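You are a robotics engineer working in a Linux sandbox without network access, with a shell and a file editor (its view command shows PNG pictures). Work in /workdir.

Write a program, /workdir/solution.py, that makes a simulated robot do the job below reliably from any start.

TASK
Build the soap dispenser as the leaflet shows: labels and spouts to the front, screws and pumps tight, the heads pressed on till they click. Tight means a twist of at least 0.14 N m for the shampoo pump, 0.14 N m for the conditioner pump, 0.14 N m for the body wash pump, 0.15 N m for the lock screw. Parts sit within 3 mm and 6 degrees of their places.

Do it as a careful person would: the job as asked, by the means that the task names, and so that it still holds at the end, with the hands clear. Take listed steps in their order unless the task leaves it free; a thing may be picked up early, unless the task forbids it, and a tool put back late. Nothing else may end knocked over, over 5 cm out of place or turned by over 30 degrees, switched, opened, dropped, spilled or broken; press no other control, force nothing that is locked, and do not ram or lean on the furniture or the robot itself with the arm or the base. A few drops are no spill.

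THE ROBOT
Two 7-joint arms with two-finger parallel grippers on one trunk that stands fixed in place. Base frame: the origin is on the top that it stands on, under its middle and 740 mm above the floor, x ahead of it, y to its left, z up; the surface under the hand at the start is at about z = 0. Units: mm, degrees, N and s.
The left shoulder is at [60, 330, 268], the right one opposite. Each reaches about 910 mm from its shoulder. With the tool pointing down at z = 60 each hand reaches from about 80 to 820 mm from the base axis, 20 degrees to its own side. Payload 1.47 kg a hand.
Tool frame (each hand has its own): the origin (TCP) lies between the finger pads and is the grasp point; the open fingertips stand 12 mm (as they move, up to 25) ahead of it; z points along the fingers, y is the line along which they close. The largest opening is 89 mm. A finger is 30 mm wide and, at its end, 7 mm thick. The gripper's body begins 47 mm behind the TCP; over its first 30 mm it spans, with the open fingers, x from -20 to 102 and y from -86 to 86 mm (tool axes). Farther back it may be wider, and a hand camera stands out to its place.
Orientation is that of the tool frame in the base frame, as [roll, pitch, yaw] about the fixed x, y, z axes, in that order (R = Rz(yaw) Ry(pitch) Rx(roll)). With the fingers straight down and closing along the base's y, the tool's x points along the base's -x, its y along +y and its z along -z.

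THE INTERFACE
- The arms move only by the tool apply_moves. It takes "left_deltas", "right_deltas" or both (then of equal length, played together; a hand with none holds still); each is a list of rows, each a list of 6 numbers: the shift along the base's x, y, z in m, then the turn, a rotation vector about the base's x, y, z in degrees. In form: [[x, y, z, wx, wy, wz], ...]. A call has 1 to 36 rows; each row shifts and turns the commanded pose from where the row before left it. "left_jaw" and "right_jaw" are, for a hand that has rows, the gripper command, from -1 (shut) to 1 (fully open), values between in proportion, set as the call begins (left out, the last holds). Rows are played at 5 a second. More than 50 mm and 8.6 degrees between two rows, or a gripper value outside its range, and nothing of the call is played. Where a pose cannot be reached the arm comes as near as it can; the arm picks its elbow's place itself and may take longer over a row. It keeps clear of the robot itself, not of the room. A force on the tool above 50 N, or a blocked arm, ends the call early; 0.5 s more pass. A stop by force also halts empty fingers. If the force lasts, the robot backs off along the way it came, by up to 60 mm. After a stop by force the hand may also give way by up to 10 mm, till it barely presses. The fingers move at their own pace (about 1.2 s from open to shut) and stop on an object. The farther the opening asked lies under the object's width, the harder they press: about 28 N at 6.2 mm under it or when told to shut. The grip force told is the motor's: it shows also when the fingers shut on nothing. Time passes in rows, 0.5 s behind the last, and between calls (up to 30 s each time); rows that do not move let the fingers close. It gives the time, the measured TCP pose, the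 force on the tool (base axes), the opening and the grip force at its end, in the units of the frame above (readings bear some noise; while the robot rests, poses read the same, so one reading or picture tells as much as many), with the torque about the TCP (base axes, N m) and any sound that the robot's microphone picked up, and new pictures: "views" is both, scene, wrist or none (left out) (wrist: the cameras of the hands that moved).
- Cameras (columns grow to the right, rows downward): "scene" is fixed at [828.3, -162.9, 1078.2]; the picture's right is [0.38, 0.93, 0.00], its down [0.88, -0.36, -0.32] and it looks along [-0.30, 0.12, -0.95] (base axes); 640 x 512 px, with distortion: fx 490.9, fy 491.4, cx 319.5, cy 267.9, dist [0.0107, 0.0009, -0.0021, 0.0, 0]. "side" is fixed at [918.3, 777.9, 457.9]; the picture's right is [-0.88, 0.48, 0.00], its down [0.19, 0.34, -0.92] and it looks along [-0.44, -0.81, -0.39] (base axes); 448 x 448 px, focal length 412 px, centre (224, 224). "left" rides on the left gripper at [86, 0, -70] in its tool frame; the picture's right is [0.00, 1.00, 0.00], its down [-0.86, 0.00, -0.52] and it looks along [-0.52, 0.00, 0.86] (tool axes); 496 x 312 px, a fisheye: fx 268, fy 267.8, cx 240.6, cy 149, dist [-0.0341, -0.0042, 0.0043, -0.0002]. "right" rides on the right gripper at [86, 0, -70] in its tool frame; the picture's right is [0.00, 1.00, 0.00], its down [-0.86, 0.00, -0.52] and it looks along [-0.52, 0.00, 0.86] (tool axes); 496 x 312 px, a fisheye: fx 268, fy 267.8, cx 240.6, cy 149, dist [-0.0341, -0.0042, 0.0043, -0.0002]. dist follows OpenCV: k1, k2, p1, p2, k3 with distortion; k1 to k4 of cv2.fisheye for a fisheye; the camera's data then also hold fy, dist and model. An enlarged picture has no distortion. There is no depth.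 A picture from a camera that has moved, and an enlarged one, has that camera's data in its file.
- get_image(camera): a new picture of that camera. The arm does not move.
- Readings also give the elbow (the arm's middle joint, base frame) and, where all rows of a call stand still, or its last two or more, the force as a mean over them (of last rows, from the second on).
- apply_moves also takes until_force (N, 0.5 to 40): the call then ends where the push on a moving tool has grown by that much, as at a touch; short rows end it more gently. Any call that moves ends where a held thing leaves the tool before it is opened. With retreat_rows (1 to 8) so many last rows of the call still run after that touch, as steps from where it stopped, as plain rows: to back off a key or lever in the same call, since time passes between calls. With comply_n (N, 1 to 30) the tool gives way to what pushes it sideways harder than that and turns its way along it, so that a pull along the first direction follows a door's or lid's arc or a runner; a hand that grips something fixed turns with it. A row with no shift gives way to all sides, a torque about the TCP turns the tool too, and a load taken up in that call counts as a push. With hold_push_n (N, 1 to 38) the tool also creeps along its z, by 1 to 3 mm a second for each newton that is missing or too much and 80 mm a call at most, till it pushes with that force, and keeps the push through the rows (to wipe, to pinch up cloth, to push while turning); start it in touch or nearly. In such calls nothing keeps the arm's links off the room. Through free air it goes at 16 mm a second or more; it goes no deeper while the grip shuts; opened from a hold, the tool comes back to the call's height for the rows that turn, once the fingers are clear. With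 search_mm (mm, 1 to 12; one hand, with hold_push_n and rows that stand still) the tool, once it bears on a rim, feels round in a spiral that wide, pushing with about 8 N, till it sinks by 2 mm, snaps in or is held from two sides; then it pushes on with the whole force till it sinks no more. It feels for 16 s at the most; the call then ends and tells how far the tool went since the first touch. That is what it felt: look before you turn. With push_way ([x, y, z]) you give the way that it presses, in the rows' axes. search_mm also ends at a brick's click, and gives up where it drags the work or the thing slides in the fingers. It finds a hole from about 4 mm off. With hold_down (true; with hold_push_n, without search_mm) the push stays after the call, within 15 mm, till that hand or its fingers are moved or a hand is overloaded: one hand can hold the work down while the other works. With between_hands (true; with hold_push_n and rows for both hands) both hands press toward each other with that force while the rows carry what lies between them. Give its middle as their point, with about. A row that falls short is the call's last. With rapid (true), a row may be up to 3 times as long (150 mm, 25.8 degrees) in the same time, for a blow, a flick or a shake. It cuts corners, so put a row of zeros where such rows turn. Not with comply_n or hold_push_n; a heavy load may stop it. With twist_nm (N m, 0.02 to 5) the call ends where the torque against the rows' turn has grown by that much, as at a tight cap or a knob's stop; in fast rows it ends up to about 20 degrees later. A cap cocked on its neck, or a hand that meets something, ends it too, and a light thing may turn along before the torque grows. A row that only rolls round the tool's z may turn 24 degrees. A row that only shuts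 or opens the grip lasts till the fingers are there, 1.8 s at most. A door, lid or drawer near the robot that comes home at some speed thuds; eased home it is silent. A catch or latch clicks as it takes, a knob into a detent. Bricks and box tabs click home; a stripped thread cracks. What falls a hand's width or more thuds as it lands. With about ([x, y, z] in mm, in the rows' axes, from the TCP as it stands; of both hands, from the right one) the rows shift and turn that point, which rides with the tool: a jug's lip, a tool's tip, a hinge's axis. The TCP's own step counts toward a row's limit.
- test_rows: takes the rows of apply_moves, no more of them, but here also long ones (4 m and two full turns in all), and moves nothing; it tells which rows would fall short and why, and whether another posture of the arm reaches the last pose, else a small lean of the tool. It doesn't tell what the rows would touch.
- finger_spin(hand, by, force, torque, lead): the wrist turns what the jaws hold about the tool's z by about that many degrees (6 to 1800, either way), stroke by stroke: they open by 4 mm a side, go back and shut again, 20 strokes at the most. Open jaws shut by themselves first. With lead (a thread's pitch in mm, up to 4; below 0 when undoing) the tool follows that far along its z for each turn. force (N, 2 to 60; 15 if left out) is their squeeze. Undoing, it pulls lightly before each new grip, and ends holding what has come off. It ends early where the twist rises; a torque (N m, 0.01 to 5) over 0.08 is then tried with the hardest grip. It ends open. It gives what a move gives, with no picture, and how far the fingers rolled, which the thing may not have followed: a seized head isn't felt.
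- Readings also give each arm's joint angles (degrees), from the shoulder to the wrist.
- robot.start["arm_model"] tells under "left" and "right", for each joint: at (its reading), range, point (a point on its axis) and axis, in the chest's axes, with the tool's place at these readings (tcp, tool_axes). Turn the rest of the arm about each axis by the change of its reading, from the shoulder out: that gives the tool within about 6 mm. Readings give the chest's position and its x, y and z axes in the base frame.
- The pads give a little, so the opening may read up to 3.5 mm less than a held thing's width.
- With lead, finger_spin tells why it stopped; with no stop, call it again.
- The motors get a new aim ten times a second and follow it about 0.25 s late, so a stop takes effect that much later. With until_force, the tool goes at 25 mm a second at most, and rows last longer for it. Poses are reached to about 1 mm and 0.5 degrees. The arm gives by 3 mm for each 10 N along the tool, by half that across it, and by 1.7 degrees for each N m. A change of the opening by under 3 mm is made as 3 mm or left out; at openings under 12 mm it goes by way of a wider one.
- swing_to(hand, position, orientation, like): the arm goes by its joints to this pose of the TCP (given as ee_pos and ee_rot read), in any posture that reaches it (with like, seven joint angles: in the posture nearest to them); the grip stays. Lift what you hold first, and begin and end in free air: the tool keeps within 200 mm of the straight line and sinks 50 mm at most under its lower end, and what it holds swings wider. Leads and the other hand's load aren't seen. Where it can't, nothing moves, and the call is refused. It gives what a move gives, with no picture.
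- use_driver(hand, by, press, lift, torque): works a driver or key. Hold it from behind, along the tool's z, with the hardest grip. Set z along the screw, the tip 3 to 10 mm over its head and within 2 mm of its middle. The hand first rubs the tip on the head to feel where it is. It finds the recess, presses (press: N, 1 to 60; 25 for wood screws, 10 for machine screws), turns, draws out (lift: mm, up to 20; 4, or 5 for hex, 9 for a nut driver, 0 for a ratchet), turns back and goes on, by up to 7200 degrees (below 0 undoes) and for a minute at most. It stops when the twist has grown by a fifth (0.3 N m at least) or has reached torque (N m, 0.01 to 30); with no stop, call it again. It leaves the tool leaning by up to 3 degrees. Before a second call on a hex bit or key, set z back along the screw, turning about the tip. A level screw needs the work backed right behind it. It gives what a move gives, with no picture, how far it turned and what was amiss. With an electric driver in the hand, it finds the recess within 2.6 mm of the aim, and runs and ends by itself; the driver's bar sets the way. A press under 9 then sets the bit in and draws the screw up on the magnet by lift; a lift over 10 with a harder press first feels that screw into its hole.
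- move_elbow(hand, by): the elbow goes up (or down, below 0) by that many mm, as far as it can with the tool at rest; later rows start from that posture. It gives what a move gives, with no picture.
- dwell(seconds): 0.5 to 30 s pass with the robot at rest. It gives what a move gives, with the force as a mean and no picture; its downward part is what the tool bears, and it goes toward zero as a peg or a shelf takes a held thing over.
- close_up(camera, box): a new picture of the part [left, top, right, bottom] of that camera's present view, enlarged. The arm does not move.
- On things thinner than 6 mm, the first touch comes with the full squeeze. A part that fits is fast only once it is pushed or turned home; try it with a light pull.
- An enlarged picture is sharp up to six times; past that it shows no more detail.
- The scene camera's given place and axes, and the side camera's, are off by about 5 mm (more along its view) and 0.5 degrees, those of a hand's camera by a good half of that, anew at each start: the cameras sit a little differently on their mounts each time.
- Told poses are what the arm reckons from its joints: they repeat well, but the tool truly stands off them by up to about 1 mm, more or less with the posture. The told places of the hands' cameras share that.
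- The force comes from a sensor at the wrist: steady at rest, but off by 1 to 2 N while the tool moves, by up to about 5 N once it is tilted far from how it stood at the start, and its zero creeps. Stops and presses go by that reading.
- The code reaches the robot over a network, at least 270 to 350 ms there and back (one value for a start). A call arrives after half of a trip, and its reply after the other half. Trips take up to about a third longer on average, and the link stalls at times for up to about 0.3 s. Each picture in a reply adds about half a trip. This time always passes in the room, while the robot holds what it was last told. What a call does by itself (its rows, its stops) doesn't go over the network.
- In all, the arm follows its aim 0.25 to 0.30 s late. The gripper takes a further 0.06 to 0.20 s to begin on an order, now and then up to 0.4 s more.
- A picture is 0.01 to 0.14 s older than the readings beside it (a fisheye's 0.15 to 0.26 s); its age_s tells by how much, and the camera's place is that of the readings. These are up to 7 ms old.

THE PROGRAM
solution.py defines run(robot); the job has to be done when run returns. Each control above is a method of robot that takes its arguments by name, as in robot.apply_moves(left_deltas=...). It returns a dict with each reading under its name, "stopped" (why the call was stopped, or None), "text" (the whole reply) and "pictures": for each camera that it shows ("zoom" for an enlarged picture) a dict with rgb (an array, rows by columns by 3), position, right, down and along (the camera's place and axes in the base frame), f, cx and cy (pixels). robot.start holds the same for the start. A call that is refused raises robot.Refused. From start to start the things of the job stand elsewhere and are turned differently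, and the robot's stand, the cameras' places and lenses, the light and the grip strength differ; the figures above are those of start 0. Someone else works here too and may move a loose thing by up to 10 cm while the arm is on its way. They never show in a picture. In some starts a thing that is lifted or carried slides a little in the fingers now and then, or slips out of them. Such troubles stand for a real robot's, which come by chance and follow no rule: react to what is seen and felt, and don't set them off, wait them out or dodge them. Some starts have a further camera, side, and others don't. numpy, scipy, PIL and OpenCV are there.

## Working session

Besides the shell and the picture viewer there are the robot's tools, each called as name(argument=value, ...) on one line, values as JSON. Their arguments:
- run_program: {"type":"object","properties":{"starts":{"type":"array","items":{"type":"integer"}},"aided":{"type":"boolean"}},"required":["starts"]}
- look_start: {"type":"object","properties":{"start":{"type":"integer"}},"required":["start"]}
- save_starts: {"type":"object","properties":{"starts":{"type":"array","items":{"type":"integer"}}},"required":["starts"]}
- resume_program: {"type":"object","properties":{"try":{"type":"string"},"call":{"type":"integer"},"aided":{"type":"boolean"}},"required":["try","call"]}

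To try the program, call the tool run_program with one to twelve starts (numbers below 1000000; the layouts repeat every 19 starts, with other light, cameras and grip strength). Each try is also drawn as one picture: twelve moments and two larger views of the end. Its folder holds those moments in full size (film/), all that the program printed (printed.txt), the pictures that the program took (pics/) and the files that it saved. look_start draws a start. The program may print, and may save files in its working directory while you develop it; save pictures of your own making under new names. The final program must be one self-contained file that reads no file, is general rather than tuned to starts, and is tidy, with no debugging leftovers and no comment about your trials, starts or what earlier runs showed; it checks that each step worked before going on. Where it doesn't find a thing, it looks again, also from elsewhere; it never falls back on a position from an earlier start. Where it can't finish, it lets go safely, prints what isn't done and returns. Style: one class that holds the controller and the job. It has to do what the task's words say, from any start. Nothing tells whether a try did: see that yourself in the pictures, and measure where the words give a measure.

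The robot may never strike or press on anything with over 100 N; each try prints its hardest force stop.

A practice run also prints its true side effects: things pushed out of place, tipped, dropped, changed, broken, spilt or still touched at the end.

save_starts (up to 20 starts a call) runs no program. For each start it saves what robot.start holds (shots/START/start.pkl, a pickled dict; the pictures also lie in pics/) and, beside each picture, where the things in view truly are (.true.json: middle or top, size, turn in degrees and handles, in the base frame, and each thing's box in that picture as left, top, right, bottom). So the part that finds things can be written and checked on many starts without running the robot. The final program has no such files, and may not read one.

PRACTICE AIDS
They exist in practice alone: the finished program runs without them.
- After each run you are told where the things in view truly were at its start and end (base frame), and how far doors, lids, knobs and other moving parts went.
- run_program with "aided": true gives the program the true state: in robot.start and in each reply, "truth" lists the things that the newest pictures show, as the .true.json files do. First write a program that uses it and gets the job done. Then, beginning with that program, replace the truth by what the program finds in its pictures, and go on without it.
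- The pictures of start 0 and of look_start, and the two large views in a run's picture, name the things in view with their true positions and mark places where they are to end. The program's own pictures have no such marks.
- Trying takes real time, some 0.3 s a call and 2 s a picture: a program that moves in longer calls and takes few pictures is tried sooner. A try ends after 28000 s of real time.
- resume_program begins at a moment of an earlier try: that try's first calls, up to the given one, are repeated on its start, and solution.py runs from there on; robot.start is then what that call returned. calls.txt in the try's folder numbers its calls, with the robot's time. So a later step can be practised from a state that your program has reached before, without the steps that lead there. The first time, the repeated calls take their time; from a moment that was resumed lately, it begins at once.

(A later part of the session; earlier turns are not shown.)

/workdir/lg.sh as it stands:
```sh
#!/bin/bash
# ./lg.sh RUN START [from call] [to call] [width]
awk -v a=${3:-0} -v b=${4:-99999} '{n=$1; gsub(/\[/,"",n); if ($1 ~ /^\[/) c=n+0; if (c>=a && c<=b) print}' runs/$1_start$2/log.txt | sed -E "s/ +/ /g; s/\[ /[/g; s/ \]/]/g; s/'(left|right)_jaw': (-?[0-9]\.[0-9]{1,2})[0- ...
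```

```bash
cd /workdir; cat lq.sh; cat dev/t9.py; for s in 135 136 139 140 141 142 143 147 148 149 150 151; do echo == $s; grep -h "LADDER\|WRING" runs/018_start$s/log.txt | cut -c1-220; done
```

```text
#!/bin/bash
# short log
./lg.sh $1 $2 ${3:-0} ${4:-99999} 400 | grep -v "CHECKPOINT" | sed -E "s/ T \[[^]]*\]//; s/ J \[[^]]*\]//; s/'until_force'/uf/; s/ [0-9.]+s$//; s/stopped in row/STOP/" | cut -c1-${5:-170}
class T9(Dev):
    lastleft=99; probe=True; fallback=False
    def wring(self,hand,left,first):
        if not first and left>2.5 and left>self.lastleft-1: self.fallback=True; log('WRING STALLED')
        self.lastleft=left
        if self.fallback and left>1:
            self.call('finger_spin',hand=hand,by=1150,lead=min(left/3,1),force=60,torque=.2); self.tools[hand]=self.reading(hand); return False
        firm=Dev.wring(self,hand,left,first)
        if firm and self.probe:
            self.probe=False; out=[]
            def stroke(way,t,n=5):
                self.jaws(hand,20); self.move(hand,shift(*self.tools[hand][:3,3])@downward(bearing(hand,self.tools[hand])),rest=0); self.jaws(hand,0)
                y=tool_yaw(self.tools[hand]); z=self.state[hand+'_torque'][2]
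                ok=self.play(hand,[(0,0,0,0,0,4*way)]*n,twist_nm=t); out.append((way,t,'free' if ok else 'STOP',round(wrap(tool_yaw(self.tools[hand])-y)),round(self.state[hand+'_torque'][2]-z,2)))
            for t in(.2,.23,.27): stroke(-1,t,8)
            for t in(.1,.15,.19): stroke(1,t,8)
            log('LADDER',out)
            self.jaws(hand,20); self.move(hand,shift(*self.tools[hand][:3,3])@downward(bearing(hand,self.tools[hand])),rest=0)
            firm=Dev.wring(self,hand,0,False)
        return firm
    def build(self,skip=()):
        steps=[s for s in self.steps() if not any(w in s.what for w in skip)]; bad=[]
        while steps:
            step=min((s for s in steps if s.stage==steps[0].stage),key=lambda s:self.hemmed_in(s.part)); steps.remove(step)
            try: ok=self.attempt(step,False)
            except Exception: log(traceback.format_exc()); ok=False
            if not ok:
                bad.append(step.what)
                if step.stage==1 or step.stage==5: break
                try: self.clear()
                except Exception: log(traceback.format_exc())
                if self.load: break
                w=step.what.split()
                if 'screw' in step.what: steps=[s for s in steps if ' '.join(w[-2:]) not in s.what]
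                if 'pump' in step.what: steps=[s for s in steps if w[-2]+' head' not in s.what]
                if 'flask' in step.what: steps=[s for s in steps if w[-2]+' ' not in s.what]
        self.clear(); print('BAD',bad,[s.what for s in steps]); log('END',bad)
@guarded
def run(robot):
    b=T9(robot); log('LAYOUT',b.layout()); b.cap=2100; b.build()
    b.snap('end',b.places['stand'][:3,3])
== 135
[349 4247] LADDER [(-1, 0.2, 'STOP', -27, 0.04), (-1, 0.23, 'free', -32, 0.16), (-1, 0.27, 'free', -32, 0.15), (1, 0.1, 'free', 32, 0.04), (1, 0.15, 'free', 32, 0.07), (1, 0.19, 'free', 32, 0.04)]
== 136
[318 3713] LADDER [(-1, 0.2, 'free', -32, -0.05), (-1, 0.23, 'free', -32, -0.09), (-1, 0.27, 'free', -32, -0.06), (1, 0.1, 'STOP', 23, 0.04), (1, 0.15, 'STOP', 26, 0.0), (1, 0.19, 'free', 32, -0.14)]
== 139
== 140
[302 3557] LADDER [(-1, 0.2, 'free', -32, 0.15), (-1, 0.23, 'free', -32, 0.17), (-1, 0.27, 'free', -32, 0.15), (1, 0.1, 'STOP', 1, 0.04), (1, 0.15, 'free', 32, 0.06), (1, 0.19, 'free', 32, 0.08)]
== 141
[387 4988] LADDER [(-1, 0.2, 'free', -32, 0.15), (-1, 0.23, 'free', -32, 0.16), (-1, 0.27, 'free', -32, 0.15), (1, 0.1, 'STOP', 1, 0.05), (1, 0.15, 'free', 32, 0.03), (1, 0.19, 'free', 32, -0.04)]
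== 142
[353 4249] LADDER [(-1, 0.2, 'free', -32, 0.03), (-1, 0.23, 'free', -32, 0.08), (-1, 0.27, 'free', -32, 0.02), (1, 0.1, 'STOP', 29, 0.04), (1, 0.15, 'free', 32, -0.12), (1, 0.19, 'free', 32, -0.12)]
== 143
[290 3491] LADDER [(-1, 0.2, 'STOP', -27, 0.04), (-1, 0.23, 'free', -32, 0.19), (-1, 0.27, 'free', -32, 0.13), (1, 0.1, 'STOP', 3, 0.05), (1, 0.15, 'free', 32, 0.03), (1, 0.19, 'free', 32, 0.04)]
== 147
[327 3510] WRING STALLED
[335 3970] WRING STALLED
[343 4022] WRING STALLED
[388 5099] LADDER [(-1, 0.2, 'free', -32, 0.13), (-1, 0.23, 'free', -32, 0.19), (-1, 0.27, 'free', -32, 0.12), (1, 0.1, 'STOP', 1, 0.05), (1, 0.15, 'free', 32, 0.03), (1, 0.19, 'free', 32, 0.05)]
== 148
[329 3954] LADDER [(-1, 0.2, 'free', -32, 0.13), (-1, 0.23, 'free', -32, 0.17), (-1, 0.27, 'free', -32, 0.14), (1, 0.1, 'STOP', 1, 0.0), (1, 0.15, 'free', 32, 0.1), (1, 0.19, 'free', 32, 0.06)]
== 149
[309 3901] LADDER [(-1, 0.2, 'free', -32, 0.13), (-1, 0.23, 'free', -32, 0.15), (-1, 0.27, 'free', -32, 0.17), (1, 0.1, 'STOP', 1, 0.02), (1, 0.15, 'free', 32, 0.05), (1, 0.19, 'free', 32, 0.03)]
== 150
[556 5702] LADDER [(-1, 0.2, 'free', -32, 0.09), (-1, 0.23, 'free', -32, 0.12), (-1, 0.27, 'free', -32, 0.16), (1, 0.1, 'free', 32, -0.04), (1, 0.15, 'free', 32, -0.03), (1, 0.19, 'free', 32, -0.05)]
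== 151
[386 4841] LADDER [(-1, 0.2, 'STOP', -7, 0.05), (-1, 0.23, 'free', -32, 0.1), (-1, 0.27, 'free', -32, 0.09), (1, 0.1, 'STOP', 1, 0.06), (1, 0.15, 'STOP', 3, 0.01), (1, 0.19, 'free', 32, -0.02)]
```

```bash
cd /workdir; cat lg.sh; cat dev/harness.py | head -150
```

```text
#!/bin/bash
# ./lg.sh RUN START [from call] [to call] [width]
awk -v a=${3:-0} -v b=${4:-99999} '{n=$1; gsub(/\[/,"",n); if ($1 ~ /^\[/) c=n+0; if (c>=a && c<=b) print}' runs/$1_start$2/log.txt | sed -E "s/ +/ /g; s/\[ /[/g; s/ \]/]/g; s/'(left|right)_jaw': (-?[0-9]\.[0-9]{1,2})[0-9]*/jaw \2/; s/'hand': '[a-z]*',? ?//; s/^\[([0-9]+) [0-9]+\]/\1/" | cut -c1-${5:-260}


# ================= development harness (not part of the final program)
import pickle, time, traceback, base64, zlib, os
np.set_printoptions(suppress=True, precision=2, linewidth=170)
def xyzw(p): return np.array([*p[:3,3],yaw_of(p),lean_of(p)])
def six(p): return np.array([*p[:3,3],*Rotation.from_matrix(p[:3,:3]).as_rotvec(degrees=True)])
def draw(view,items,gain=1.3,others=()):
    im=(255*(np.clip(view['rgb'][...,::-1],0,255)/255.)**(1/gain)).astype(np.uint8).copy()
    for model,pose in items:
        pts,px,n=visible_edges(view,model,pose,spacing(model),others)
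        if not len(pts): continue
        o,t=nearest_edges(view,px,n,max(.45/grain(view,apply(pose,pts.mean(0))),1))
        for p,k in zip(px,t): cv2.circle(im,tuple(int(v) for v in p*16),14,(0,255,0) if k>.5 else(0,0,255),-1,cv2.LINE_AA,4)
    return im
def slim(v): return {k:x for k,x in v.items() if k not in('image','fields')}
T0=time.time(); LOG=[]; FITS=[]; COUNT=[0]; LOUD=[False]
def log(*a):
    line=f'[{COUNT[0]} {time.time()-T0:.0f}] '+' '.join(str(x) for x in a); LOG.append(line)
    if LOUD[0]: print(line)
    open('log.txt','a').write(line+'\n')
_fit=fit; PEND=[]; SAVE=[True]
def fit(views,model,pose,spans,others=(),step=1.0,pivot=None):
    r=_fit(views,model,pose,spans,others,step,pivot)
    PEND.append((views,model,pose,spans,others,step,pivot,r)); return r
def flush(tag,pose=None):
    if not PEND: return
    views,model,start,spans,others,step,pivot,r=max(PEND,key=lambda p:p[7][1]) if pose is None else min(PEND,key=lambda p:np.abs(p[7][0]-pose).sum()); PEND.clear()
    k=len(FITS); FITS.append(dict(tag=tag,views=[slim(v) for v in views],model=[tuple(s) for s in model],start=start,spans=spans,others=[([tuple(s) for s in m],p) for m,p in others],step=step,pivot=pivot,pose=r[0],score=r[1],call=COUNT[0]))
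    for v in FITS[-1]['views']: v['screens']=[([tuple(s) for s in m],p) for m,p in v['screens']]
    log(f'  fit{k}',tag,xyzw(r[0]),'d',six(inv(start)@r[0]),f'score {r[1]:.2f}')
    im=draw(views[-1],[(model,r[0])],others=others); cv2.putText(im,f'{k} c{COUNT[0]} {tag} {r[1]:.2f}',(3,14),0,.5,(0,255,255),1); cv2.imwrite(f'fit{k:03}.jpg',im)
class TimeUp(BaseException): pass
class Dev(Builder):
    truth={}
    def call(self,control,**a):
        COUNT[0]+=1
        if self.state['t']>self.cap: self.cap=1e9; raise TimeUp()
        r=Builder.call(self,control,**a)
        for t in r.get('truth') or []:
            old=self.truth.get(t['name']); self.truth[t['name']]=t
            if t['name']!='lock screw' and old and np.abs(np.array(old['centre'])-t['centre']).max()>0.5 and 'tray' not in t['name'] and 'towel' not in t['name'] and 'leaflet' not in t['name']: log('      TRUE',t['name'],t['centre'],t['yaw'],'tilt',t['tilt'])
        sc=[(t['centre'],t['tilt']) for t in r.get('truth') or [] if t['name']=='lock screw']
        new=[x for x in sc if x not in self.truth.setdefault('screws',[])]
        if new: self.truth['screws']+=new; log('      TRUE screw',new)
        if control not in('get_image','close_up'):
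            h='left' if any('left' in str(k) for k in list(a)+[a.get('hand')]) else 'right'
            opts={k:v for k,v in a.items() if 'deltas' not in k}
            extra={k:v for k,v in r.items() if k not in self.robot.start and k!='truth' and 'so far' not in k and 'mean force' not in k and 'joints allow' not in k and not k.startswith('stopped in') and not (control=='move_elbow' and 'out of reach' in k)}
            if control=='test_rows': log('   ',r['text'][:600].replace('\n',' / '))
            else: log('   ',h[0],control if control!='apply_moves' else len(a[h+'_deltas']),opts or '',f"t{r['t']:.0f}",xyzw(self.reading(h))[:3],f'y{tool_yaw(self.reading(h)):.0f} l{180-lean_of(self.reading(h)):.1f}','F',np.array(r[h+'_wrist_force']),'T',np.array(r[h+'_torque']),'gap',r[h+'_finger_gap'],r[h+'_gripper_force'],'J',[round(j) for j in r[h+'_joint angles']],(r['stopped'] or '')[:18],extra or '')
            if control not in('apply_moves','test_rows','move_elbow') or (r['stopped'] and 'as much as was asked' not in r['stopped']): log('      TEXT',' / '.join(l for l in r['text'].split('\n') if not l.startswith(('left_','right_','chest','t:','left joints','right joints')))[:500])
        return r
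    def note(self,what,*a):
        if what=='calibrated': log('mount',a[0],six(a[1]),'stand',xyzw(a[2]),np.round(a[3],2)); PEND.clear()
        elif what=='find':
            f=sorted(a[1],key=lambda x:-x[1]); log('find',a[0],xyzw(f[0][0]),np.array([x[1] for x in f[:4]])); PEND.clear()
        elif what in('inspect','examined'):
            p,x=a[-2:]; log(what,xyzw(p@shift(z=12*(what=='inspect'))),round(x,2)); flush(what,p)
        elif what=='plan':
            name,(hand,hold),take,cost,start,goal,aside=a; t=start@hold.pose
            log('PLAN',name,hand,f'w{hold.width} take {take:.1f} lean {180-lean_of(t):.0f} wound {wrist_turn(hand,t):.0f} cost {cost:.1f}','ASIDE '+str(xyzw(goal)) if aside else '')
        elif what=='shove': log('SHOVE',a[:3],[xyzw(p) for p in a[3:] if p is not None])
        else: log(what,*[six(x) if getattr(x,'shape',0)==(4,4) else x for x in a])
        if what=='FAILED':
            try: self.snap('failed',self.places['stand'][:3,3] if 'stand' in self.places else (500,0),250)
            except Exception as e: log('snap',e)
    def measure(self,views,name,spans):
        PEND.clear(); r=Builder.measure(self,views,name,spans); flush(name); return r
    def check_load(self,view,widely):
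        PEND.clear(); Builder.check_load(self,view,widely); flush('held '+self.load.name,self.tools[self.load.hand]@self.load.grip)
    def face_front(self,name):
        Builder.face_front(self,name); flush('label'); log('front',xyzw(self.places[name]))
    cap=1e9
    def attempt(self,step,lost):
        log('STEP',step.what,f"t{self.state['t']:.0f}"); return Builder.attempt(self,step,lost)
    def only(self,*words):
        all_=list(Builder.steps(self)); self.steps=lambda:[s for s in all_ if any(w in s.what for w in words)]; self.build(); del self.steps
    def layout(self):
        t=[t for t in self.robot.start['truth'] if t['name']=='dispenser stand'][0]['centre']
        return min(STANDS,key=lambda k:np.linalg.norm(np.array(STANDS[k])-t[:2]))
    def snap(self,tag,centre,half=130):
        v=self.look('scene',((Solid(2*half,2*half,1,0,half),),shift(*centre[:2])),margin=0); cv2.imwrite(f'snap_{COUNT[0]}_{tag}.jpg',np.clip(v['rgb'][...,::-1],0,255).astype(np.uint8)); return v
def guarded(f):
    def run(robot):
        try: f(robot)
        except TimeUp: log('TIME UP'); print('time up')
        except Exception: log(traceback.format_exc()); print(traceback.format_exc()[-900:])
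        finally: pickle.dump(FITS,open('fits.pkl','wb'))
    return run
STANDS={0: [496.0, 10.0], 1: [492.0, 5.0], 2: [488.0, -3.0], 3: [449.0, 70.0], 4: [460.0, 23.0], 5: [478.0, -14.0], 6: [537.0, -1.0], 7: [503.0, -38.0], 8: [484.0, 55.0], 9: [561.0, 32.0], 10: [557.0, -82.0], 11: [539.0, 96.0], 12: [528.0, 6.0], 13: [551.0, 50.0], 14: [423.0, -34.0], 15: [525.0, -105.0], 16: [536.0, 51.0], 17: [537.0, 77.0], 18: [558.0, -124.0]}
```

```bash
cd /workdir; grep -n "STEP\|FAILED" runs/018_start140/log.txt | cut -c1-150; n=$(grep -n "LADDER" runs/018_start140/log.txt | cut -d: -f1); sed -n "$((n-50)),$((n+14))p" runs/018_start140/log.txt | sed -E "s/ J \[[^]]*\]//" | cut -c1-260
```

```text
2:[0 0] STEP finding the parts t0
34:[22 511] STEP the drip pan t93
44:[29 622] FAILED the drip pan the pan is not where it should be
96:[53 896] STEP the drip grid t216
143:[78 1112] STEP the orange flask t276
184:[101 1335] STEP the green flask t334
220:[121 1513] STEP the blue flask t380
259:[141 1713] STEP the yoke t428
303:[161 1936] STEP the first screw t473
356:[195 2260] STEP the second screw t557
407:[220 2544] STEP tightening the first screw t611
515:[314 3638] STEP tightening the second screw t816
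593:[378 4476] STEP the orange pump t961
643:[407 5104] STEP the green pump t1101
717:[449 5962] STEP the blue pump t1274
769:[479 6759] STEP the orange head t1419
847:[519 7273] FAILED the orange head the orange head is not where it should be
860:[526 7368] FAILED the orange head there is no way to grip the orange head
870:[530 7481] FAILED the orange head there is no way to grip the orange head
871:[531 7548] STEP the green head t1534
925:[556 7837] STEP the blue head t1653
[258 3040]       TRUE screw [([606.0, -12.0, 116.0], 0)]
[258 3040]     r 11 {'twist_nm': 0.18} t706 [605.7 -11.4 146.3] y-70 l0.1 F [-0.5  0.2  1.5] T [-0.07  0.09 -0.02] gap 9.6 28.0  
[259 3062]     r 3 {'right_jaw': -0.550561797752809} t708 [605.8 -11.5 145.9] y-70 l0.1 F [ 0.5  0.8 -0.3] T [-0.11  0.05 -0.01] gap 19.5 0.0  
[260 3071]     r 4  t710 [605.8 -11.8 191.1] y-70 l0.0 F [ 0.1  1.  -0.7] T [-0.14  0.02 -0.01] gap 19.5 0.0  
[261 3083]     r 17 {'right_jaw': -0.550561797752809} t714 [606.1 -11.7 191.5] y30 l0.3 F [ 0.2  0.9 -0.3] T [-0.14  0.05 -0.01] gap 19.5 0.1  
[262 3087]   fit63 stand [ 502.59  -37.46    0.   -154.97    0.  ] d [ 0.29 -0.1   0.    0.    0.   -0.06] score 0.77
[263 3093]   fit64 first screw [605.48 -11.54 104.79  30.23   0.  ] d [-0.16 -0.12  1.79  0.    0.    0.  ] score 0.90
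[263 3093] left first screw 1.8 False
[264 3097]     r 2  t718 [605.5 -12.2 179.5] y31 l0.4 F [ 0.4  0.9 -0.4] T [-0.14  0.07 -0.01] gap 19.5 0.0  
[265 3103]     r 9 {'until_force': 4.0} t720 [605.5 -12.3 148.9] y31 l0.4 F [ 0.1  0.9 -0.4] T [-0.14  0.02  0.  ] gap 19.5 0.1  
[266 3107]     r 3 {'right_jaw': -0.6561797752808989} t722 [605.5 -12.2 149. ] y31 l0.4 F [ 0.1  0.9 -0.5] T [-0.15  0.03 -0.01] gap 15.5 0.0  
[267 3113]     r 6  t724 [605.5 -12.1 149.2] y150 l0.3 F [ 0.1  0.8 -0.5] T [-0.12  0.03 -0.01] gap 15.5 0.1  
[268 3123]     r 3 {'right_jaw': -1.0} t726 [605.4 -11.6 149.2] y150 l0.3 F [ 0.6  1.9 -0.5] T [-0.11 -0.03  0.  ] gap 9.9 28.2  
[269 3146]     r 11 {'twist_nm': 0.18} t729 [606.  -12.1 148.7] y-70 l0.4 F [-0.1  0.5  1.6] T [-0.13 -0.02  0.04] gap 9.9 27.5  
[270 3154]     r 3 {'right_jaw': -0.6561797752808989} t730 [605.8 -12.2 148.2] y-70 l0.4 F [-0.1  0.9 -0.5] T [-0.13  0.   -0.01] gap 15.5 0.0  
[271 3162]     r 11  t734 [605.9 -11.6 148.3] y151 l0.4 F [ 0.2  0.8 -0.4] T [-0.14  0.04 -0.02] gap 15.5 0.0  
[272 3173]     r 3 {'right_jaw': -1.0} t736 [605.5 -11.3 148.1] y150 l0.5 F [ 0.1  0.9 -0.3] T [-0.13  0.   -0.06] gap 9.3 28.5  
[273 3201]       TRUE screw [([606.0, -12.0, 115.0], 0)]
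[273 3201]     r 11 {'twist_nm': 0.18} t739 [605.8 -12.3 147.5] y-70 l0.4 F [-0.7  0.   2.3] T [-0.14  0.02  0.02] gap 8.4 28.0  
[274 3211]     r 3 {'right_jaw': -0.6561797752808989} t740 [605.8 -12.3 146.9] y-70 l0.3 F [ 0.   0.6 -0.6] T [-0.09  0.01 -0.01] gap 14.9 0.1  
[275 3219]     r 11  t743 [605.9 -11.8 147.3] y151 l0.3 F [ 0.1  0.7 -0.9] T [-0.11  0.03 -0.01] gap 14.9 0.1  
[276 3231]     r 3 {'right_jaw': -1.0} t745 [605.9 -11.8 146.9] y150 l0.3 F [ 0.6  1.1 -0.9] T [-0.12  0.05  0.  ] gap 9.6 28.3  
[277 3254]     r 11 {'twist_nm': 0.18} t748 [605.8 -12.3 147.4] y65 l0.2 F [-0.1  0.2 -0.2] T [-0.16  0.01  0.05] gap 8.7 27.3 stopped in row 6 ( 
[277 3254]       TEXT stopped in row 6 (right hand): the torque grew by the amount asked; the commanded pose is now the measured one
[278 3274]     r 4 {'twist_nm': 0.18} t750 [606.  -11.7 147.4] y33 l0.3 F [ 0.   0.6 -0.7] T [-0.08  0.06  0.03] gap 9.6 27.8  
[279 3283]     r 3 {'right_jaw': -0.550561797752809} t751 [606.  -11.7 147.4] y33 l0.3 F [ 0.3  0.6 -1. ] T [-0.1   0.05  0.  ] gap 19.5 0.0  
[280 3286]     r 1  t752 [605.9 -11.4 147.5] y30 l0.2 F [ 0.1  0.4 -1.1] T [-0.08  0.02  0.  ] gap 19.5 0.0  
[281 3298]     r 3 {'right_jaw': -1.0} t754 [605.9 -11.5 147.2] y30 l0.2 F [ 0.2  1.1 -1. ] T [-0.11  0.01 -0.02] gap 9.6 28.2  
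[282 3324]     r 8 {'twist_nm': 0.2} t757 [606.2 -11.7 147.4] y-2 l0.2 F [ 0.   0.1 -0.7] T [-0.07  0.03  0.13] gap 9.3 27.0  
[283 3333]     r 3 {'right_jaw': -0.550561797752809} t759 [606.1 -11.7 147.4] y-2 l0.2 F [ 0.   0.5 -0.7] T [-0.07  0.01 -0.01] gap 20.1 0.1  
[284 3339]     r 4  t761 [606.3 -11.5 147. ] y30 l0.1 F [ 0.2  0.4 -0.6] T [-0.07  0.03  0.  ] gap 20.1 0.1  
[285 3350]     r 3 {'right_jaw': -1.0} t763 [606.1 -11.4 147.4] y30 l0.1 F [ 0.   0.5 -0.5] T [-0.12  0.01 -0.03] gap 9.6 28.2  
[286 3375]     r 8 {'twist_nm': 0.23} t766 [606.4 -11.7 147.4] y-2 l0.1 F [-0.2  0.3 -0.2] T [-0.14  0.06  0.14] gap 9.3 28.1  
[287 3385]     r 3 {'right_jaw': -0.550561797752809} t767 [606.4 -11.7 147.4] y-2 l0.1 F [ 0.1  0.8 -0.7] T [-0.12  0.02 -0.01] gap 20.1 0.1  
[288 3390]     r 4  t769 [606.2 -11.4 146.7] y30 l0.1 F [ 0.1  0.7 -0.9] T [-0.12  0.02  0.01] gap 20.1 0.2  
[289 3405]     r 3 {'right_jaw': -1.0} t771 [606.2 -11.5 146.9] y30 l0.1 F [-0.6  1.2 -0.6] T [-0.07  0.01 -0.01] gap 9.6 28.3  
[290 3433]     r 8 {'twist_nm': 0.27} t774 [606.4 -11.9 147.3] y-2 l0.1 F [ 0.1  1.1 -0.8] T [-0.1  -0.02  0.14] gap 9.3 28.2  
[291 3443]     r 3 {'right_jaw': -0.550561797752809} t776 [606.4 -11.9 147.3] y-2 l0.1 F [-0.1  0.7 -0.9] T [-0.11 -0.01  0.  ] gap 20.1 0.2  
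[292 3447]     r 4  t777 [606.3 -11.6 147.6] y30 l0.2 F [ 0.1  0.9 -1.1] T [-0.15  0.02  0.01] gap 20.1 0.1  
[293 3458]     r 3 {'right_jaw': -1.0} t779 [606.3 -11.6 147.4] y30 l0.2 F [-0.1  1.4 -0.9] T [-0.12  0.03  0.  ] gap 9.6 28.2  
[294 3466]     r 8 {'twist_nm': 0.1} t780 [606.3 -11.6 147.4] y31 l0.2 F [-0.2  0.8 -0.7] T [-0.1   0.02  0.04] gap 9.6 27.6 stopped in row 2 ( 
[294 3466]       TEXT stopped in row 2 (right hand): the torque grew by the amount asked; the commanded pose is now the measured one
[295 3473]     r 3 {'right_jaw': -0.550561797752809} t782 [606.3 -11.6 147.4] y31 l0.2 F [ 0.1  0.8 -0.8] T [-0.13  0.02  0.  ] gap 19.5 0.1  
[296 3476]     r 1  t783 [606.3 -11.6 147.3] y30 l0.2 F [ 0.2  0.8 -0.7] T [-0.13  0.03  0.  ] gap 19.5 0.0  
[297 3485]     r 3 {'right_jaw': -1.0} t785 [606.3 -11.6 147.3] y30 l0.2 F [ 0.4  0.9 -0.8] T [-0.13  0.06 -0.01] gap 9.6 27.7  
[298 3507]     r 8 {'twist_nm': 0.15} t788 [606.1 -11.1 147.4] y62 l0.3 F [ 0.2  0.9 -0.9] T [-0.14  0.03  0.05] gap 9.3 27.9  
[299 3521]     r 3 {'right_jaw': -0.550561797752809} t790 [606.5 -12.  147.4] y62 l0.3 F [-0.1  0.7 -0.8] T [-0.12 -0.01  0.  ] gap 20.1 0.1  
[300 3525]     r 4  t792 [606.6 -11.9 147.4] y30 l0.2 F [ 0.8  1.  -1.1] T [-0.15  0.12  0.01] gap 20.1 0.1  
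[301 3535]     r 3 {'right_jaw': -1.0} t794 [606.4 -11.5 147.3] y30 l0.2 F [ 0.5  0.6 -1. ] T [-0.11  0.08 -0.01] gap 9.6 27.6  
[302 3557]     r 8 {'twist_nm': 0.19} t797 [606.2 -11.  147.3] y62 l0.4 F [-0.2  2.4 -0.7] T [-0.12  0.04  0.07] gap 9.3 28.3  
[302 3557] LADDER [(-1, 0.2, 'free', -32, 0.15), (-1, 0.23, 'free', -32, 0.17), (-1, 0.27, 'free', -32, 0.15), (1, 0.1, 'STOP', 1, 0.04), (1, 0.15, 'free', 32, 0.06), (1, 0.19, 'free', 32, 0.08)]
[303 3566]     r 3 {'right_jaw': -0.550561797752809} t798 [606.5 -11.5 147.1] y62 l0.3 F [ 0.2  0.7 -1.2] T [-0.1   0.03  0.  ] gap 20.1 0.1  
[304 3569]     r 4  t800 [606.7 -11.6 147.9] y30 l0.2 F [ 0.3  0.8 -1. ] T [-0.12  0.05  0.  ] gap 20.1 0.1  
[305 3572]     r 3 {'right_jaw': -0.6561797752808989} t802 [606.6 -11.5 147.7] y30 l0.2 F [ 0.3  0.7 -1. ] T [-0.11  0.05 -0.01] gap 14.9 0.1  
[306 3577]     r 6  t804 [606.2 -12.  147.5] y150 l0.1 F [-0.2  0.9 -0.7] T [-0.13 -0.02  0.  ] gap 14.9 0.0  
[307 3585]     r 3 {'right_jaw': -1.0} t805 [606.1 -11.9 147.7] y150 l0.2 F [-0.2  0.5 -0.8] T [-0.16  0.02 -0.01] gap 9.6 28.0  
[308 3594]     r 11 {'twist_nm': 0.18} t807 [606.  -11.9 147.6] y122 l0.2 F [ 0.1  0.6 -0.8] T [-0.09  0.04  0.04] gap 9.3 27.4 stopped in row 3 ( 
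[308 3594]       TEXT stopped in row 3 (right hand): the torque grew by the amount asked; the commanded pose is now the measured one
[309 3609]     r 4 {'twist_nm': 0.18} t809 [606.  -12.  147.6] y90 l0.3 F [ 0.6  1.1 -0.7] T [-0.1   0.04  0.02] gap 9.6 27.4  
[310 3616]     r 3 {'right_jaw': -0.550561797752809} t810 [606.  -12.  147.5] y90 l0.3 F [ 0.1  0.7 -0.7] T [-0.11  0.02  0.01] gap 19.5 0.0  
[311 3620]     r 4  t812 [605.9 -11.7 192. ] y90 l0.3 F [ 0.6  0.9 -0.3] T [-0.14  0.08  0.01] gap 19.5 0.0  
[312 3629]     r 12 {'right_jaw': -0.550561797752809} t816 [605.6 -12.1 192. ] y30 l0.1 F [ 0.   0.4 -0.6] T [-0.06  0.    0.  ] gap 19.5 0.1  
[313 3632]   fit65 stand [ 502.7   -37.46    0.   -154.96    0.  ] d [-0.1   0.05  0.    0.    0.    0.01] score 0.76
[314 3638]   fit66 first screw [605.39 -11.62 102.98  30.3    0.  ] d [-0.21  0.03 -0.02  0.    0.    0.  ] score 0.90
[314 3638] left first screw -0.0 True
```

```bash
cd /workdir; ls runs/018_start135 | grep -v "^fit\|^snap" ; cat runs/018_start135/printed.txt | tail; grep -l "use_driver" runs/*/log.txt runs/*/calls.txt 2>/dev/null | head -20; grep -h -A1 "use_driver" runs/*/log.txt | sed -E "s/ J \[[^]]*\]//" | cut -c1-420 | head -60
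```

```text
calls.txt
film
film.png
log.txt
pics
printed.txt
solution.py
BAD [] []
runs/012_start0/log.txt
runs/012_start4/log.txt
runs/012_start0/calls.txt
runs/012_start4/calls.txt
[45 555]     l use_driver {'hand': 'left', 'by': 3000, 'press': 10, 'lift': 5, 'torque': 0.28} t193 [455.7 110.  250.6] y-25 l0.8 F [0.  0.3 0.4] T [-0.02  0.05  0.  ] gap 18.0 27.8 the bit has found  {'turned': 0.0}
[45 555]       TEXT turned: 0.0 / stopped: the bit has found no recess
--
[43 570]     l use_driver {'hand': 'left', 'by': 3000, 'press': 10, 'lift': 5, 'torque': 0.28} t190 [547.7  81.2 250.4] y182 l0.3 F [ 0.3 -0.1 -0.9] T [0.01 0.05 0.01] gap 18.1 27.6  {'turned': 461.0}
[43 570]       TEXT turned: 461.0
--
[46 755]     l use_driver {'hand': 'left', 'by': 3000, 'press': 10, 'lift': 5, 'torque': 0.28} t255 [553.3  81.9 248.6] y28 l0.1 F [-0.1  0.1  0. ] T [-0.02 -0.02  0.01] gap 18.1 27.7 the bit has found  {'turned': 0.0}
[46 755]       TEXT turned: 0.0 / stopped: the bit has found no recess
```

```bash
cd /workdir; cat src/c_parts.py
```

```text
# ---------------------------------------------------------------- the parts

TRAY_FLOOR = 4.0
PLATE, POST_TOP, PAN_FLOOR, NECK_TOP, STEM_TOP = 10.0, 115.0, 4.0, 126.0, 139.0
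POCKET_Y, POCKET_PITCH, POST_X, PAN_Y = 20.0, 62.0, 104.0, -34.0
COLOURS = ("orange", "green", "blue")  # from left to right, as on the leaflet
CHROMAS = {"orange": (0.39, -0.48), "green": (-0.37, -0.31), "blue": (-0.40, 0.45), "yellow": (0.22, -1.07)}

# Models stand on z = 0 with their front toward -y; a head's spout points along x.
STAND = (Solid(229.3, 118.9, 1, 0, PLATE, 0, 0.5),
         Solid(179.9, 53.8, 1.5, PLATE, 19.8, 0, POCKET_Y),
         *(Solid(47.3, 47.3, 0.1, PLATE, 19.9, k * POCKET_PITCH, POCKET_Y, "hole") for k in (-1, 0, 1)),
         Solid(177.3, 47.2, 1.5, PLATE, 13, 0, PAN_Y), Solid(171.1, 41.1, 0.1, PLATE, 13, 0, PAN_Y, "hole"),
         *(rod(13.9, PLATE, POST_TOP, k * POST_X, POCKET_Y) for k in (-1, 1)),
         *(rod(6, POST_TOP, POST_TOP, k * POST_X, POCKET_Y, "mark") for k in (-1, 1)))
PAN = (Solid(169.8, 39.8, 2, 0, 14), Solid(164.2, 34.3, 0.1, PAN_FLOOR, 14, 0, 0, "hole"))
GRID = (Solid(161.8, 32, 1.5, 0, 3), Solid(24, 7.7, 1.5, 3, 23),
        *(Solid(4.5, 21.9, 0.1, 3, 3, side * (21.9 + 10.5 * k), 0, "mark") for side in (-1, 1) for k in range(6)))
FLASK = (Solid(45.8, 45.8, 4.9, 0.7, 104.7), rod(24.8, 104.7, NECK_TOP), rod(17.4, NECK_TOP, NECK_TOP, kind="mark"))
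YOKE = (Solid(227.4, 39.7, 8.2, 0, 6), *(rod(27, 0, 6, k * POCKET_PITCH, 0, "hole") for k in (-1, 0, 1)),
        *(rod(7.3, 0, 6, k * POST_X, 0, "hole") for k in (-1, 1)))
SCREW = (rod(5.9, 0.3, 18), rod(9.8, 18, 23.5))
PUMP = (rod(4.2, 0, 82), rod(13, 92, 105), rod(32.8, 105.4, 121.2), rod(30, 123, 123, kind="mark"),
        rod(7.3, 123, 137.5), rod(5, STEM_TOP, STEM_TOP, kind="mark"))
HEAD = (rod(22, 0, 16), rod(19, 17.8, 17.8, kind="mark"), Solid(36, 7.9, 1.5, 12.5, 16, 28, 0))
KEY = (rod(5.6, 0, 94), Solid(55.5, 17.5, 4, 94.3, 110.3))
RIM = (Solid(280, 270, 10, 0, 11.5), Solid(270, 260, 5, TRAY_FLOOR, 11.5, 0, 0, "hole"))
FLASK_TRAY = (*RIM, *(Solid(8, 78, 0.5, TRAY_FLOOR, 14, k * 85) for k in (-1, 1)))
BLOCK, HOLDER = (20, -108), (90, -108)  # where a tray holds the screws and the key
PUMP_TRAY = (*RIM, Solid(171, 38, 1, 111, 116, 0, 105), *(Solid(9, 38, 1, TRAY_FLOOR, 111, k * 81, 105) for k in (-1, 1)),
             Solid(71.8, 22, 2, TRAY_FLOOR, 16, *BLOCK), *(rod(6.6, 16, 16, x, -108, "mark") for x in (-2, 42)),
             Solid(31.7, 31.7, 2, TRAY_FLOOR, 44, *HOLDER))

# Parts on their sides, with their tops toward x and their bulk over the origin.
LYING = {"screw": shift(-11.9, 0, 2.4) @ turn(y=82), "flask": shift(-52.7, 0, 22.9) @ turn(y=90),
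         "pump": shift(-113, 0, 8) @ turn(y=86)}

# Floor: the height at which a part waits. Level: the height of the outline that a search looks
# for. Period: the turn that leaves that outline the same.
Part = namedtuple("Part", "model floor level period colour posture", defaults=(None, np.eye(4)))
PARTS = {"stand": Part(STAND, 0, 14, 360),
         "pump tray": Part(PUMP_TRAY, 0, 11.5, 180), "flask tray": Part(FLASK_TRAY, 0, 11.5, 180),
         "yoke": Part(YOKE, 14, 6, 180), "grid": Part(GRID, TRAY_FLOOR, 3, 180), "pan": Part(PAN, TRAY_FLOOR, 14, 180),
         "key": Part(KEY, TRAY_FLOOR, 110, 180, "yellow"),
         **{f"{colour} flask": Part(FLASK, TRAY_FLOOR, 104, 90, colour) for colour in COLOURS},
         **{f"{colour} pump": Part(PUMP, 11, 122, 0, colour) for colour in COLOURS},
         **{f"{colour} head": Part(HEAD, TRAY_FLOOR, 17, 360, colour) for colour in COLOURS}}
FALLEN = {f"{colour} {kind}": Part(model, TRAY_FLOOR, level, 360, colour, LYING[kind])
          for colour in COLOURS for kind, model, level in (("flask", FLASK, 42), ("pump", PUMP, 16))}
TRAYS = ("pump tray", "flask tray")
FIXTURES = ("stand", *TRAYS)
SCREWS = ("first screw", "second screw")
TABLE = ((250, 760), (-600, 600))

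# The fingers close on this width, with the middle of their ends at this point, turned by one of
# the yaws and leaning by up to pitch. Period: the turn that does not matter to the part's seat.
# Depth: how far the part goes into its seat. Within: so near its seat it is past all it could catch on.
Handling = namedtuple("Handling", "width point yaws pitch period depth within")
HANDLING = {"pan": Handling(2.8, (0, -18.6, 11.5), (0, 180), 10, 180, 3.5, 1.6),
            "grid": Handling(8, (0, 0, 16.5), (0, 180), 10, 180, 10, 3),
            "flask": Handling(46, (0, 0, 69), (0, 180), 12, 360, 10, 3),
            "yoke": Handling(40, (0, 0, 6.2), (0, 180), 0, 180, 21, 4),
            "screw": Handling(9.8, (0, 0, 24.5), (0,), 24, 30, 11.5, 3.5),
            "pump": Handling(33, (0, 0, 115), (0,), 12, 30, 109, 1.9),
            "head": Handling(22, (0, 0, 8.5), (0, -15, 15, 180, 165, 195), 10, 360, 10, 1)}

# Long parts go in tipped by an angle about an edge this far from their middle. The edge is that
# of holes (way 1) or the part's own (way -1). With a slope, the end so far from the middle goes first.
Tipping = namedtuple("Tipping", "angle edge way slope end")
TIPPING = {"grid": Tipping(12, 16, -1, 4, 81), "yoke": Tipping(20, 13.5, 1, 0, 0)}


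def kind_of(name):
    return name.split()[-1]


def model_of(name):
    return SCREW if name in SCREWS else PARTS[name].model


def upright(pose):
    return lean_of(pose) < 45


def turned(pose, period):
    """A pose at all the turns about its upright axis that are a period apart."""
    return [pose @ turn(z=spin) for spin in range(0, 360, period if upright(pose) else 360)]


# ---------------------------------------------------------------- the arms

SIDES = {"left": 1, "right": -1}
CAMERA = shift(86.2, 0, -70.35) @ turn(y=-31.15) @ turn(z=90)  # a hand camera in the tool's frame
POSTURE = [0, -30, -20, 125, -10, 82, 10]  # the joint angles of an arm that waits aside
LONGEST = 640.0  # from a shoulder to its wrist
CORNER = 10.5    # from the middle of a finger's end to the centre of a rounded corner

Hold = namedtuple("Hold", "pose width opening cost")  # the pose is the tool's in a part's frame


def fingertip(gap):
    """How far the fingertips stand ahead of the TCP at an opening."""
    return math.sqrt(55 ** 2 - ((gap - 17) / 2) ** 2) - 29.5


@lru_cache(maxsize=None)
def gripper(gap):
    """The hand in the tool's frame: fingers, links, body, the box on its back and, last, the camera."""
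    tip = fingertip(gap)
    fingers = (Solid(width, depth, 0.1, tip - back, tip - front, 0, side * (gap + depth) / 2) for side in (-1, 1)
               for width, depth, front, back in ((24, 7, 0, 3), (31, 7, 3, 9), (31, 13.5, 9, 45),
                                                 (26, 30, 45, 58), (18, 46, 58, 85)))
    return (*fingers, Solid(52, 104, 12, -80, -47), Solid(64, 104, 16, -115, -80), Solid(76, 104, 20, -150, -115),
            Solid(24, 40, 0.1, -118, -80, -45), Solid(50, 12, 0.1, -130, -88, 60), Solid(34, 28, 0.1, -98, -66, 95))


def opening_for(width):
    return max(round(width + 10), 14)


def grasp(point, yaw, pitch, width, offset=0.0, roll=0.0):
    """The tool's pose with the fingers' ends, or a place this offset from their middle, at a point.

    Rolled, it stands back as far as its lower finger would sink.
    """
    back = abs(math.tan(math.radians(roll))) * (width / 2 + 8)
    return shift(*point) @ downward(yaw) @ turn(x=roll) @ turn(y=pitch) @ shift(-offset, 0, 5 - back - fingertip(width))


@lru_cache(maxsize=None)
def holds(kind):
    """The ways to hold a kind of part."""
    width, point, yaws, steepest = HANDLING[kind][:4]
    pitches = np.linspace(-steepest, steepest, 2 * math.ceil(steepest / 12) + 1)
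    result = [Hold(grasp(point, yaw, pitch, width, offset), width, opening_for(width), (abs(wrap(yaw, 180)) + abs(offset)) / 30)
              for yaw in yaws for pitch in pitches for offset in ((0, -7, 7) if kind == "head" else (0,))]
    if kind in ("flask", "pump"):  # aslant to lift it from its side, or square to turn it round on the floor
        result += [Hold(grasp(np.add(point, (-raised, 0, 0)), yaw, pitch * way, width), width, opening_for(width), 0)
                   for yaw, way in ((0, 1), (180, -1)) for pitch in (38, 45, 52, 75, 90) for raised in (2, 8)]
    if kind == "screw":
        # A lying screw is pinched with the fingers' lower corners: across its head or from end to end.
        head, middle = (8.7, 0, 5.7), (0, 0, 5.7)
        lying = [(head, 180, pitch, width, -CORNER, 0) for pitch in (45, 52)]
        for pitch, side in [(0, 0)] + [(way * pitch, -way) for pitch in (0, 12, 24) for way in (-1, 1)]:
            lying += [(head, yaw, pitch, width, CORNER * side, roll) for yaw in (0, 180) for roll in (0, -9, 9)]
            lying += [(middle, 90 * way + askew, pitch, 24, (CORNER + 3) * side, roll * way)
                      for way in (-1, 1) for askew in (0, -14, 14) for roll in (0, -9)]
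        result += [Hold(inv(LYING[kind]) @ grasp(*grip), grip[3], round(grip[3] + 5),
                        grip[3] / 20 + (abs(grip[5]) + abs(wrap(grip[1], 90))) / 5) for grip in lying]
    return result


def shoulder(hand):
    return np.array([60.0, 330.0 * SIDES[hand], 268.0])


def arm_line(hand, pose):
    """Points along the wrist and the forearm behind the tool; the first is where these two meet."""
    joint, *wrist = apply(pose, [[0, 0, -247], [0, 0, -190], [0, 0, -275]])
    arm = joint - shoulder(hand)
    across = arm - (arm @ pose[:3, 2]) * pose[:3, 2]
    joint = joint - 76 * across / np.linalg.norm(across)
    length = np.linalg.norm(joint - shoulder(hand))
    elbow = (joint + shoulder(hand)) / 2 + [0, 0, 0.4 * math.sqrt(max(LONGEST ** 2 - length ** 2, 0))]
    return np.array([joint, *wrist, *(joint + share * (elbow - joint) for share in (0.3, 0.6))])


def bearing(hand, pose):
    return heading(pose[:3, 3] - shoulder(hand))


def tool_yaw(pose):
    return heading(pose[:, 1]) + 90


def wrist_turn(hand, pose):
    """How far the tool is turned from the middle of the wrist's range."""
    return wrap(tool_yaw(pose) - bearing(hand, pose))


def strain(hand, pose, gap, rise, reliefs):
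    """How awkward it is to come down on a pose from this rise; infinite if the arm cannot.

    The reliefs hold the things round about with a tight, a wide and a broad margin.
    """
    lean, wound = 180 - lean_of(pose), abs(wrist_turn(hand, pose))
    if lean > 55 or wound > 160 - 0.8 * lean:
        return np.inf
    joints = arm_line(hand, pose)
    stretch = max(np.linalg.norm(joints[0] + [0, 0, up] - shoulder(hand)) for up in (0, rise))
    if stretch > LONGEST or headroom(reliefs[2], joints).min() < 55:
        return np.inf
    if joints[0, 2] < 250 and joints[0, 1] * SIDES[hand] < 150:  # so low, the forearm has to stay on its own side
        return np.inf
    forearm = (joints[0] - joints[-1]) / np.linalg.norm(joints[0] - joints[-1])
    if forearm[2] * (forearm @ pose[:3, 2]) - pose[2, 2] < 0.15 * np.linalg.norm(forearm[:2]):  # the wrist would flip over
        return np.inf
    local = surface(gripper(gap))
    points = apply(pose, local)
    tight, wide = headroom(reliefs[0], points), headroom(reliefs[1], points)
    if tight.min() < 0.2 or wide[local[:, 2] < -30].min() < 2.5:
        return np.inf
    return (wound / 115) ** 4 + (lean / 25) ** 2 + (max(stretch - 580, 0) / 50) ** 2 + 0.02 * (wide < 0).sum()
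```

```bash
cd /workdir; for s in 135 136 139 141 142 143 148 149 150 151; do echo == $s; awk '/STEP the .* head/{p=1} p' runs/018_start$s/log.txt | grep -E "STEP|FAILED|\] rim|\] short|\] click|\] seated" | sed -E 's/^\[([0-9]+) [0-9]+\]/\1/; s/the (orange|green|blue) head the//; s/(short|seated) [a-z]+ head/\1/; s/ +/ /g' | cut -c1-60 | tr '\n' ';' | cut -c1-1500; echo; done
```

```text
== 135
530 STEP the orange head t1620;545 rim 9.7;548 short [0. 0.] 7.8;549 click 18 None;554 click 28 snap;556 seated 0.84 [ 0.21 0.58 1.24 0. 0. -0.31];556 STEP the green head t1681;570 rim 9.7;573 short [0. 0.] 7.8;574 click 18 None;579 click 28 snap;581 seated 0.82 [0.38 0.06 0.76 0. 0. 1.26];581 STEP the blue head t1737;595 rim 9.1;598 short [0. 0.] 7.6;599 click 18 None;604 click 28 snap;606 seated 0.85 [-0.15 0.56 0.62 0. 0. 0.52];

== 136
503 STEP the orange head t1500;517 rim 9.4;520 short [0. 0.] 7.4;521 click 18 None;526 click 28 snap;528 seated 0.85 [0.29 0.72 1.07 0. 0. 1.04];528 STEP the green head t1558;542 rim 9.2;545 short [0. 0.] 6.9;546 click 18 None;551 click 28 None;555 click 35 None;559 click 40 None;561 seated 0.79 [-1.27 0.64 2.2 0. 0. -0.82];561 FAILED green head does not click;574 FAILED green head does not come free;600 rim 10.5;603 short [0. 0.] 8.8;604 click 18 None;609 click 28 snap;611 seated 0.8 [ 0.01 0.45 1.27 0. 0. -0.08];611 STEP the blue head t1766;625 rim 9.8;628 short [0. 0.] 8.1;629 click 18 None;634 click 28 snap;636 seated 0.83 [ 0.1 0.43 0.52 0. 0. -0.55];

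== 139
401 STEP the orange head t1340;415 rim 9.1;418 short [0. 0.] 8.7;420 short [-0.9 0. ] 9.2;422 short [0.9 0. ] 6.8;423 click 18 snap;426 seated 0.88 [ 1.02 -0.13 1.52 0. 0. 0.05];426 STEP the green head t1398;440 rim 9.5;443 short [0. 0.] 6.4;444 click 18 snap;447 seated 0.88 [0.75 0.11 1.24 0. 0. 0.36];447 STEP the blue head t1444;461 rim 8.8;464 short [0. 0.] 6.8;465 click 18 snap;468 seated 0.93 [-0.34 -0.01 0.94 0. 0. -0.16];

== 141
525 STEP the orange head t1592;539 rim 9.7;542 short [0. 0.] 7.1;543 click 18 snap;546 seated 0.89 [-0. -0.13 0.91 0. 0. -1.23];546 STEP the green head t1636;560 rim 10.2;563 short [0. 0.] 8.2;564 click 18 None;569 click 28 snap;571 seated 0.86 [-0.27 -0.9 1. 0. 0. -0.09];571 STEP the blue head t1690;585 rim 9.1;588 short [0. 0.] 7.4;589 click 18 None;594 click 28 None;598 click 35 None;602 click 40 None;604 seated 0.72 [-0.23 -1.89 3.31 0. 0. -0.24];604 FAILED blue head does not click;618 FAILED blue head does not come free;634 FAILED blue head does not come free;

== 142
549 STEP the orange head t1616;564 rim 10.2;567 short [0. 0.] 8.5;568 click 18 None;573 click 28 snap;575 seated 0.8 [ 0.33 -0.95 2.18 0. 0. -0.27];575 STEP the blue head t1680;589 rim 9.9;592 short [0. 0.] 8.0;593 click 18 None;598 click 28 None;602 click 35 None;606 click 40 None;608 seated 0.75 [-0.47 -2.17 3.14 0. 0. 1.94];608 FAILED blue head does not click;622 FAILED blue head does not come free;638 FAILED blue head does not come free;641 STEP the green head t1857;656 rim 9.7;659 short [0. 0.] 7.2;660 click 18 snap;663 seated 0.91 [ 0.28 0.19 0.96 0. 0. -0.56];

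== 143
479 STEP the orange head t1450;494 rim 9.5;497 short [0. 0.] 7.3;498 click 18 None;503 click 28 snap;505 seated 0.89 [-0.54 0.09 1.2 0. 0. 0.04];505 STEP the green head t1518;519 rim 9.7;522 short [0. 0.] 8.3;523 click 18 None;528 click 28 None;532 click 35 None;537 click 40 None;539 seated 0.78 [-1.64 0.4 -0.48 0. 0. 2.32];539 FAILED green head does not click;559 FAILED green head does not come free;577 FAILED fingers did not close on the green head;581 STEP the blue head t1730;595 rim 9.7;598 short [0. 0.] 7.8;599 click 18 None;604 click 28 None;608 click 35 None;612 click 40 None;614 seated 0.86 [-3.62 0.96 -0.21 0. 0. -0.01];614 FAILED blue head does not click;634 FAILED blue head does not come free;651 FAILED blue head does not come free;

== 148
514 STEP the orange head t1528;542 rim 9.1;545 short [0. 0.] 7.4;546 click 18 None;551 click 28 None;555 click 35 snap;557 seated 0.89 [ 0.36 -0.82 0.47 0. 0. 0.01];557 STEP the green head t1644;571 rim 9.4;574 short [0. 0.] 7.6;575 click 18 snap;578 seated 0.89 [-0.26 -0.1 0.5 0. 0. 0.24];578 STEP the blue head t1688;593 rim 9.9;596 short [0. 0.] 8.4;597 click 18 None;602 click 28 None;606 click 35 None;611 click 40 None;613 seated 0.79 [ 1.55 -2.19 2.25 0. 0. -12.35];613 FAILED blue head does not click;631 rim 6.6;634 short [0. 0.] 6.4;636 short [-0.9 0. ] 6.5;638 short [0.9 0. ] 6.4;640 short [-0.45 0.78] 6.2;642 short [-0.45 -0.78] 6.1;644 short [0.45 0.78] 6.6;646 short [ 0.45 -0.78] 6.3;648 short [-1.8 0. ] 6.6;650 short [-1.35 0.78] 6.2;652 short [-1.35 -0.78] 6.2;654 short [1.35 0.78] 6.3;656 short [ 1.35 -0.78] 6.3;658 short [1.8 0. ] 6.4;660 short [-2.25 0.78] 6.4;662 short [-2.25 -0.78] 4.9;663 click 18 None;668 click 28 None;672 click 35 None;676 click 40 None;678 seated 0.33 [-0. 0. 0. 0. 0. -0.];683 FAILED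 blue head is not where it should be;690 FAILED re is no way to grip the blue head;

== 149
481 STEP the orange head t1415;508 rim 10.7;511 short [0. 0.] 8.3;512 click 18 snap;515 seated 0.91 [ 0.78 -0.1 0.19 0. 0. -0.93];515 STEP the green head t1512;529 rim 9.6;532 short [0. 0.] 7.9;533 click 18 None;539 click 28 None;543 click 35 None;547 click 40 None;549 seated 0.77 [-1.93 0.49 0.65 0. 0. 2.29];549 FAILED green head does not click;562 FAILED green head does not come free;578 FAILED green head does not come free;581 STEP the blue head t1678;595 rim 10.7;598 short [0. 0.] 8.0;599 click 18 snap;602 seated 0.88 [ 1.01 0.1 -0.16 0. 0. 0.07];

== 150
726 STEP the orange head t1974;740 rim 8.1;743 short [0. 0.] 8.0;745 short [-0.9 0. ] 6.2;746 click 18 None;751 click 28 snap;753 seated 0.88 [ 0.54 0.5 0.38 0. 0. -0.01];753 STEP the green head t2037;

== 151
582 STEP the orange head t1815;597 rim 10.2;600 short [0. 0.] 7.7;601 click 18 snap;604 seated 0.91 [-0.09 0.45 1.03 0. 0. 0.71];604 STEP the green head t1872;619 rim 10.0;622 short [0. 0.] 7.8;623 click 18 snap;626 seated 0.91 [-0.06 0.49 0.56 0. 0. 0.53];626 STEP the blue head t1928;640 rim 9.9;643 short [0. 0.] 7.4;644 click 18 None;649 click 28 snap;651 seated 0.9 [ 0.53 0.08 1.69 0. 0. -0.22];
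```

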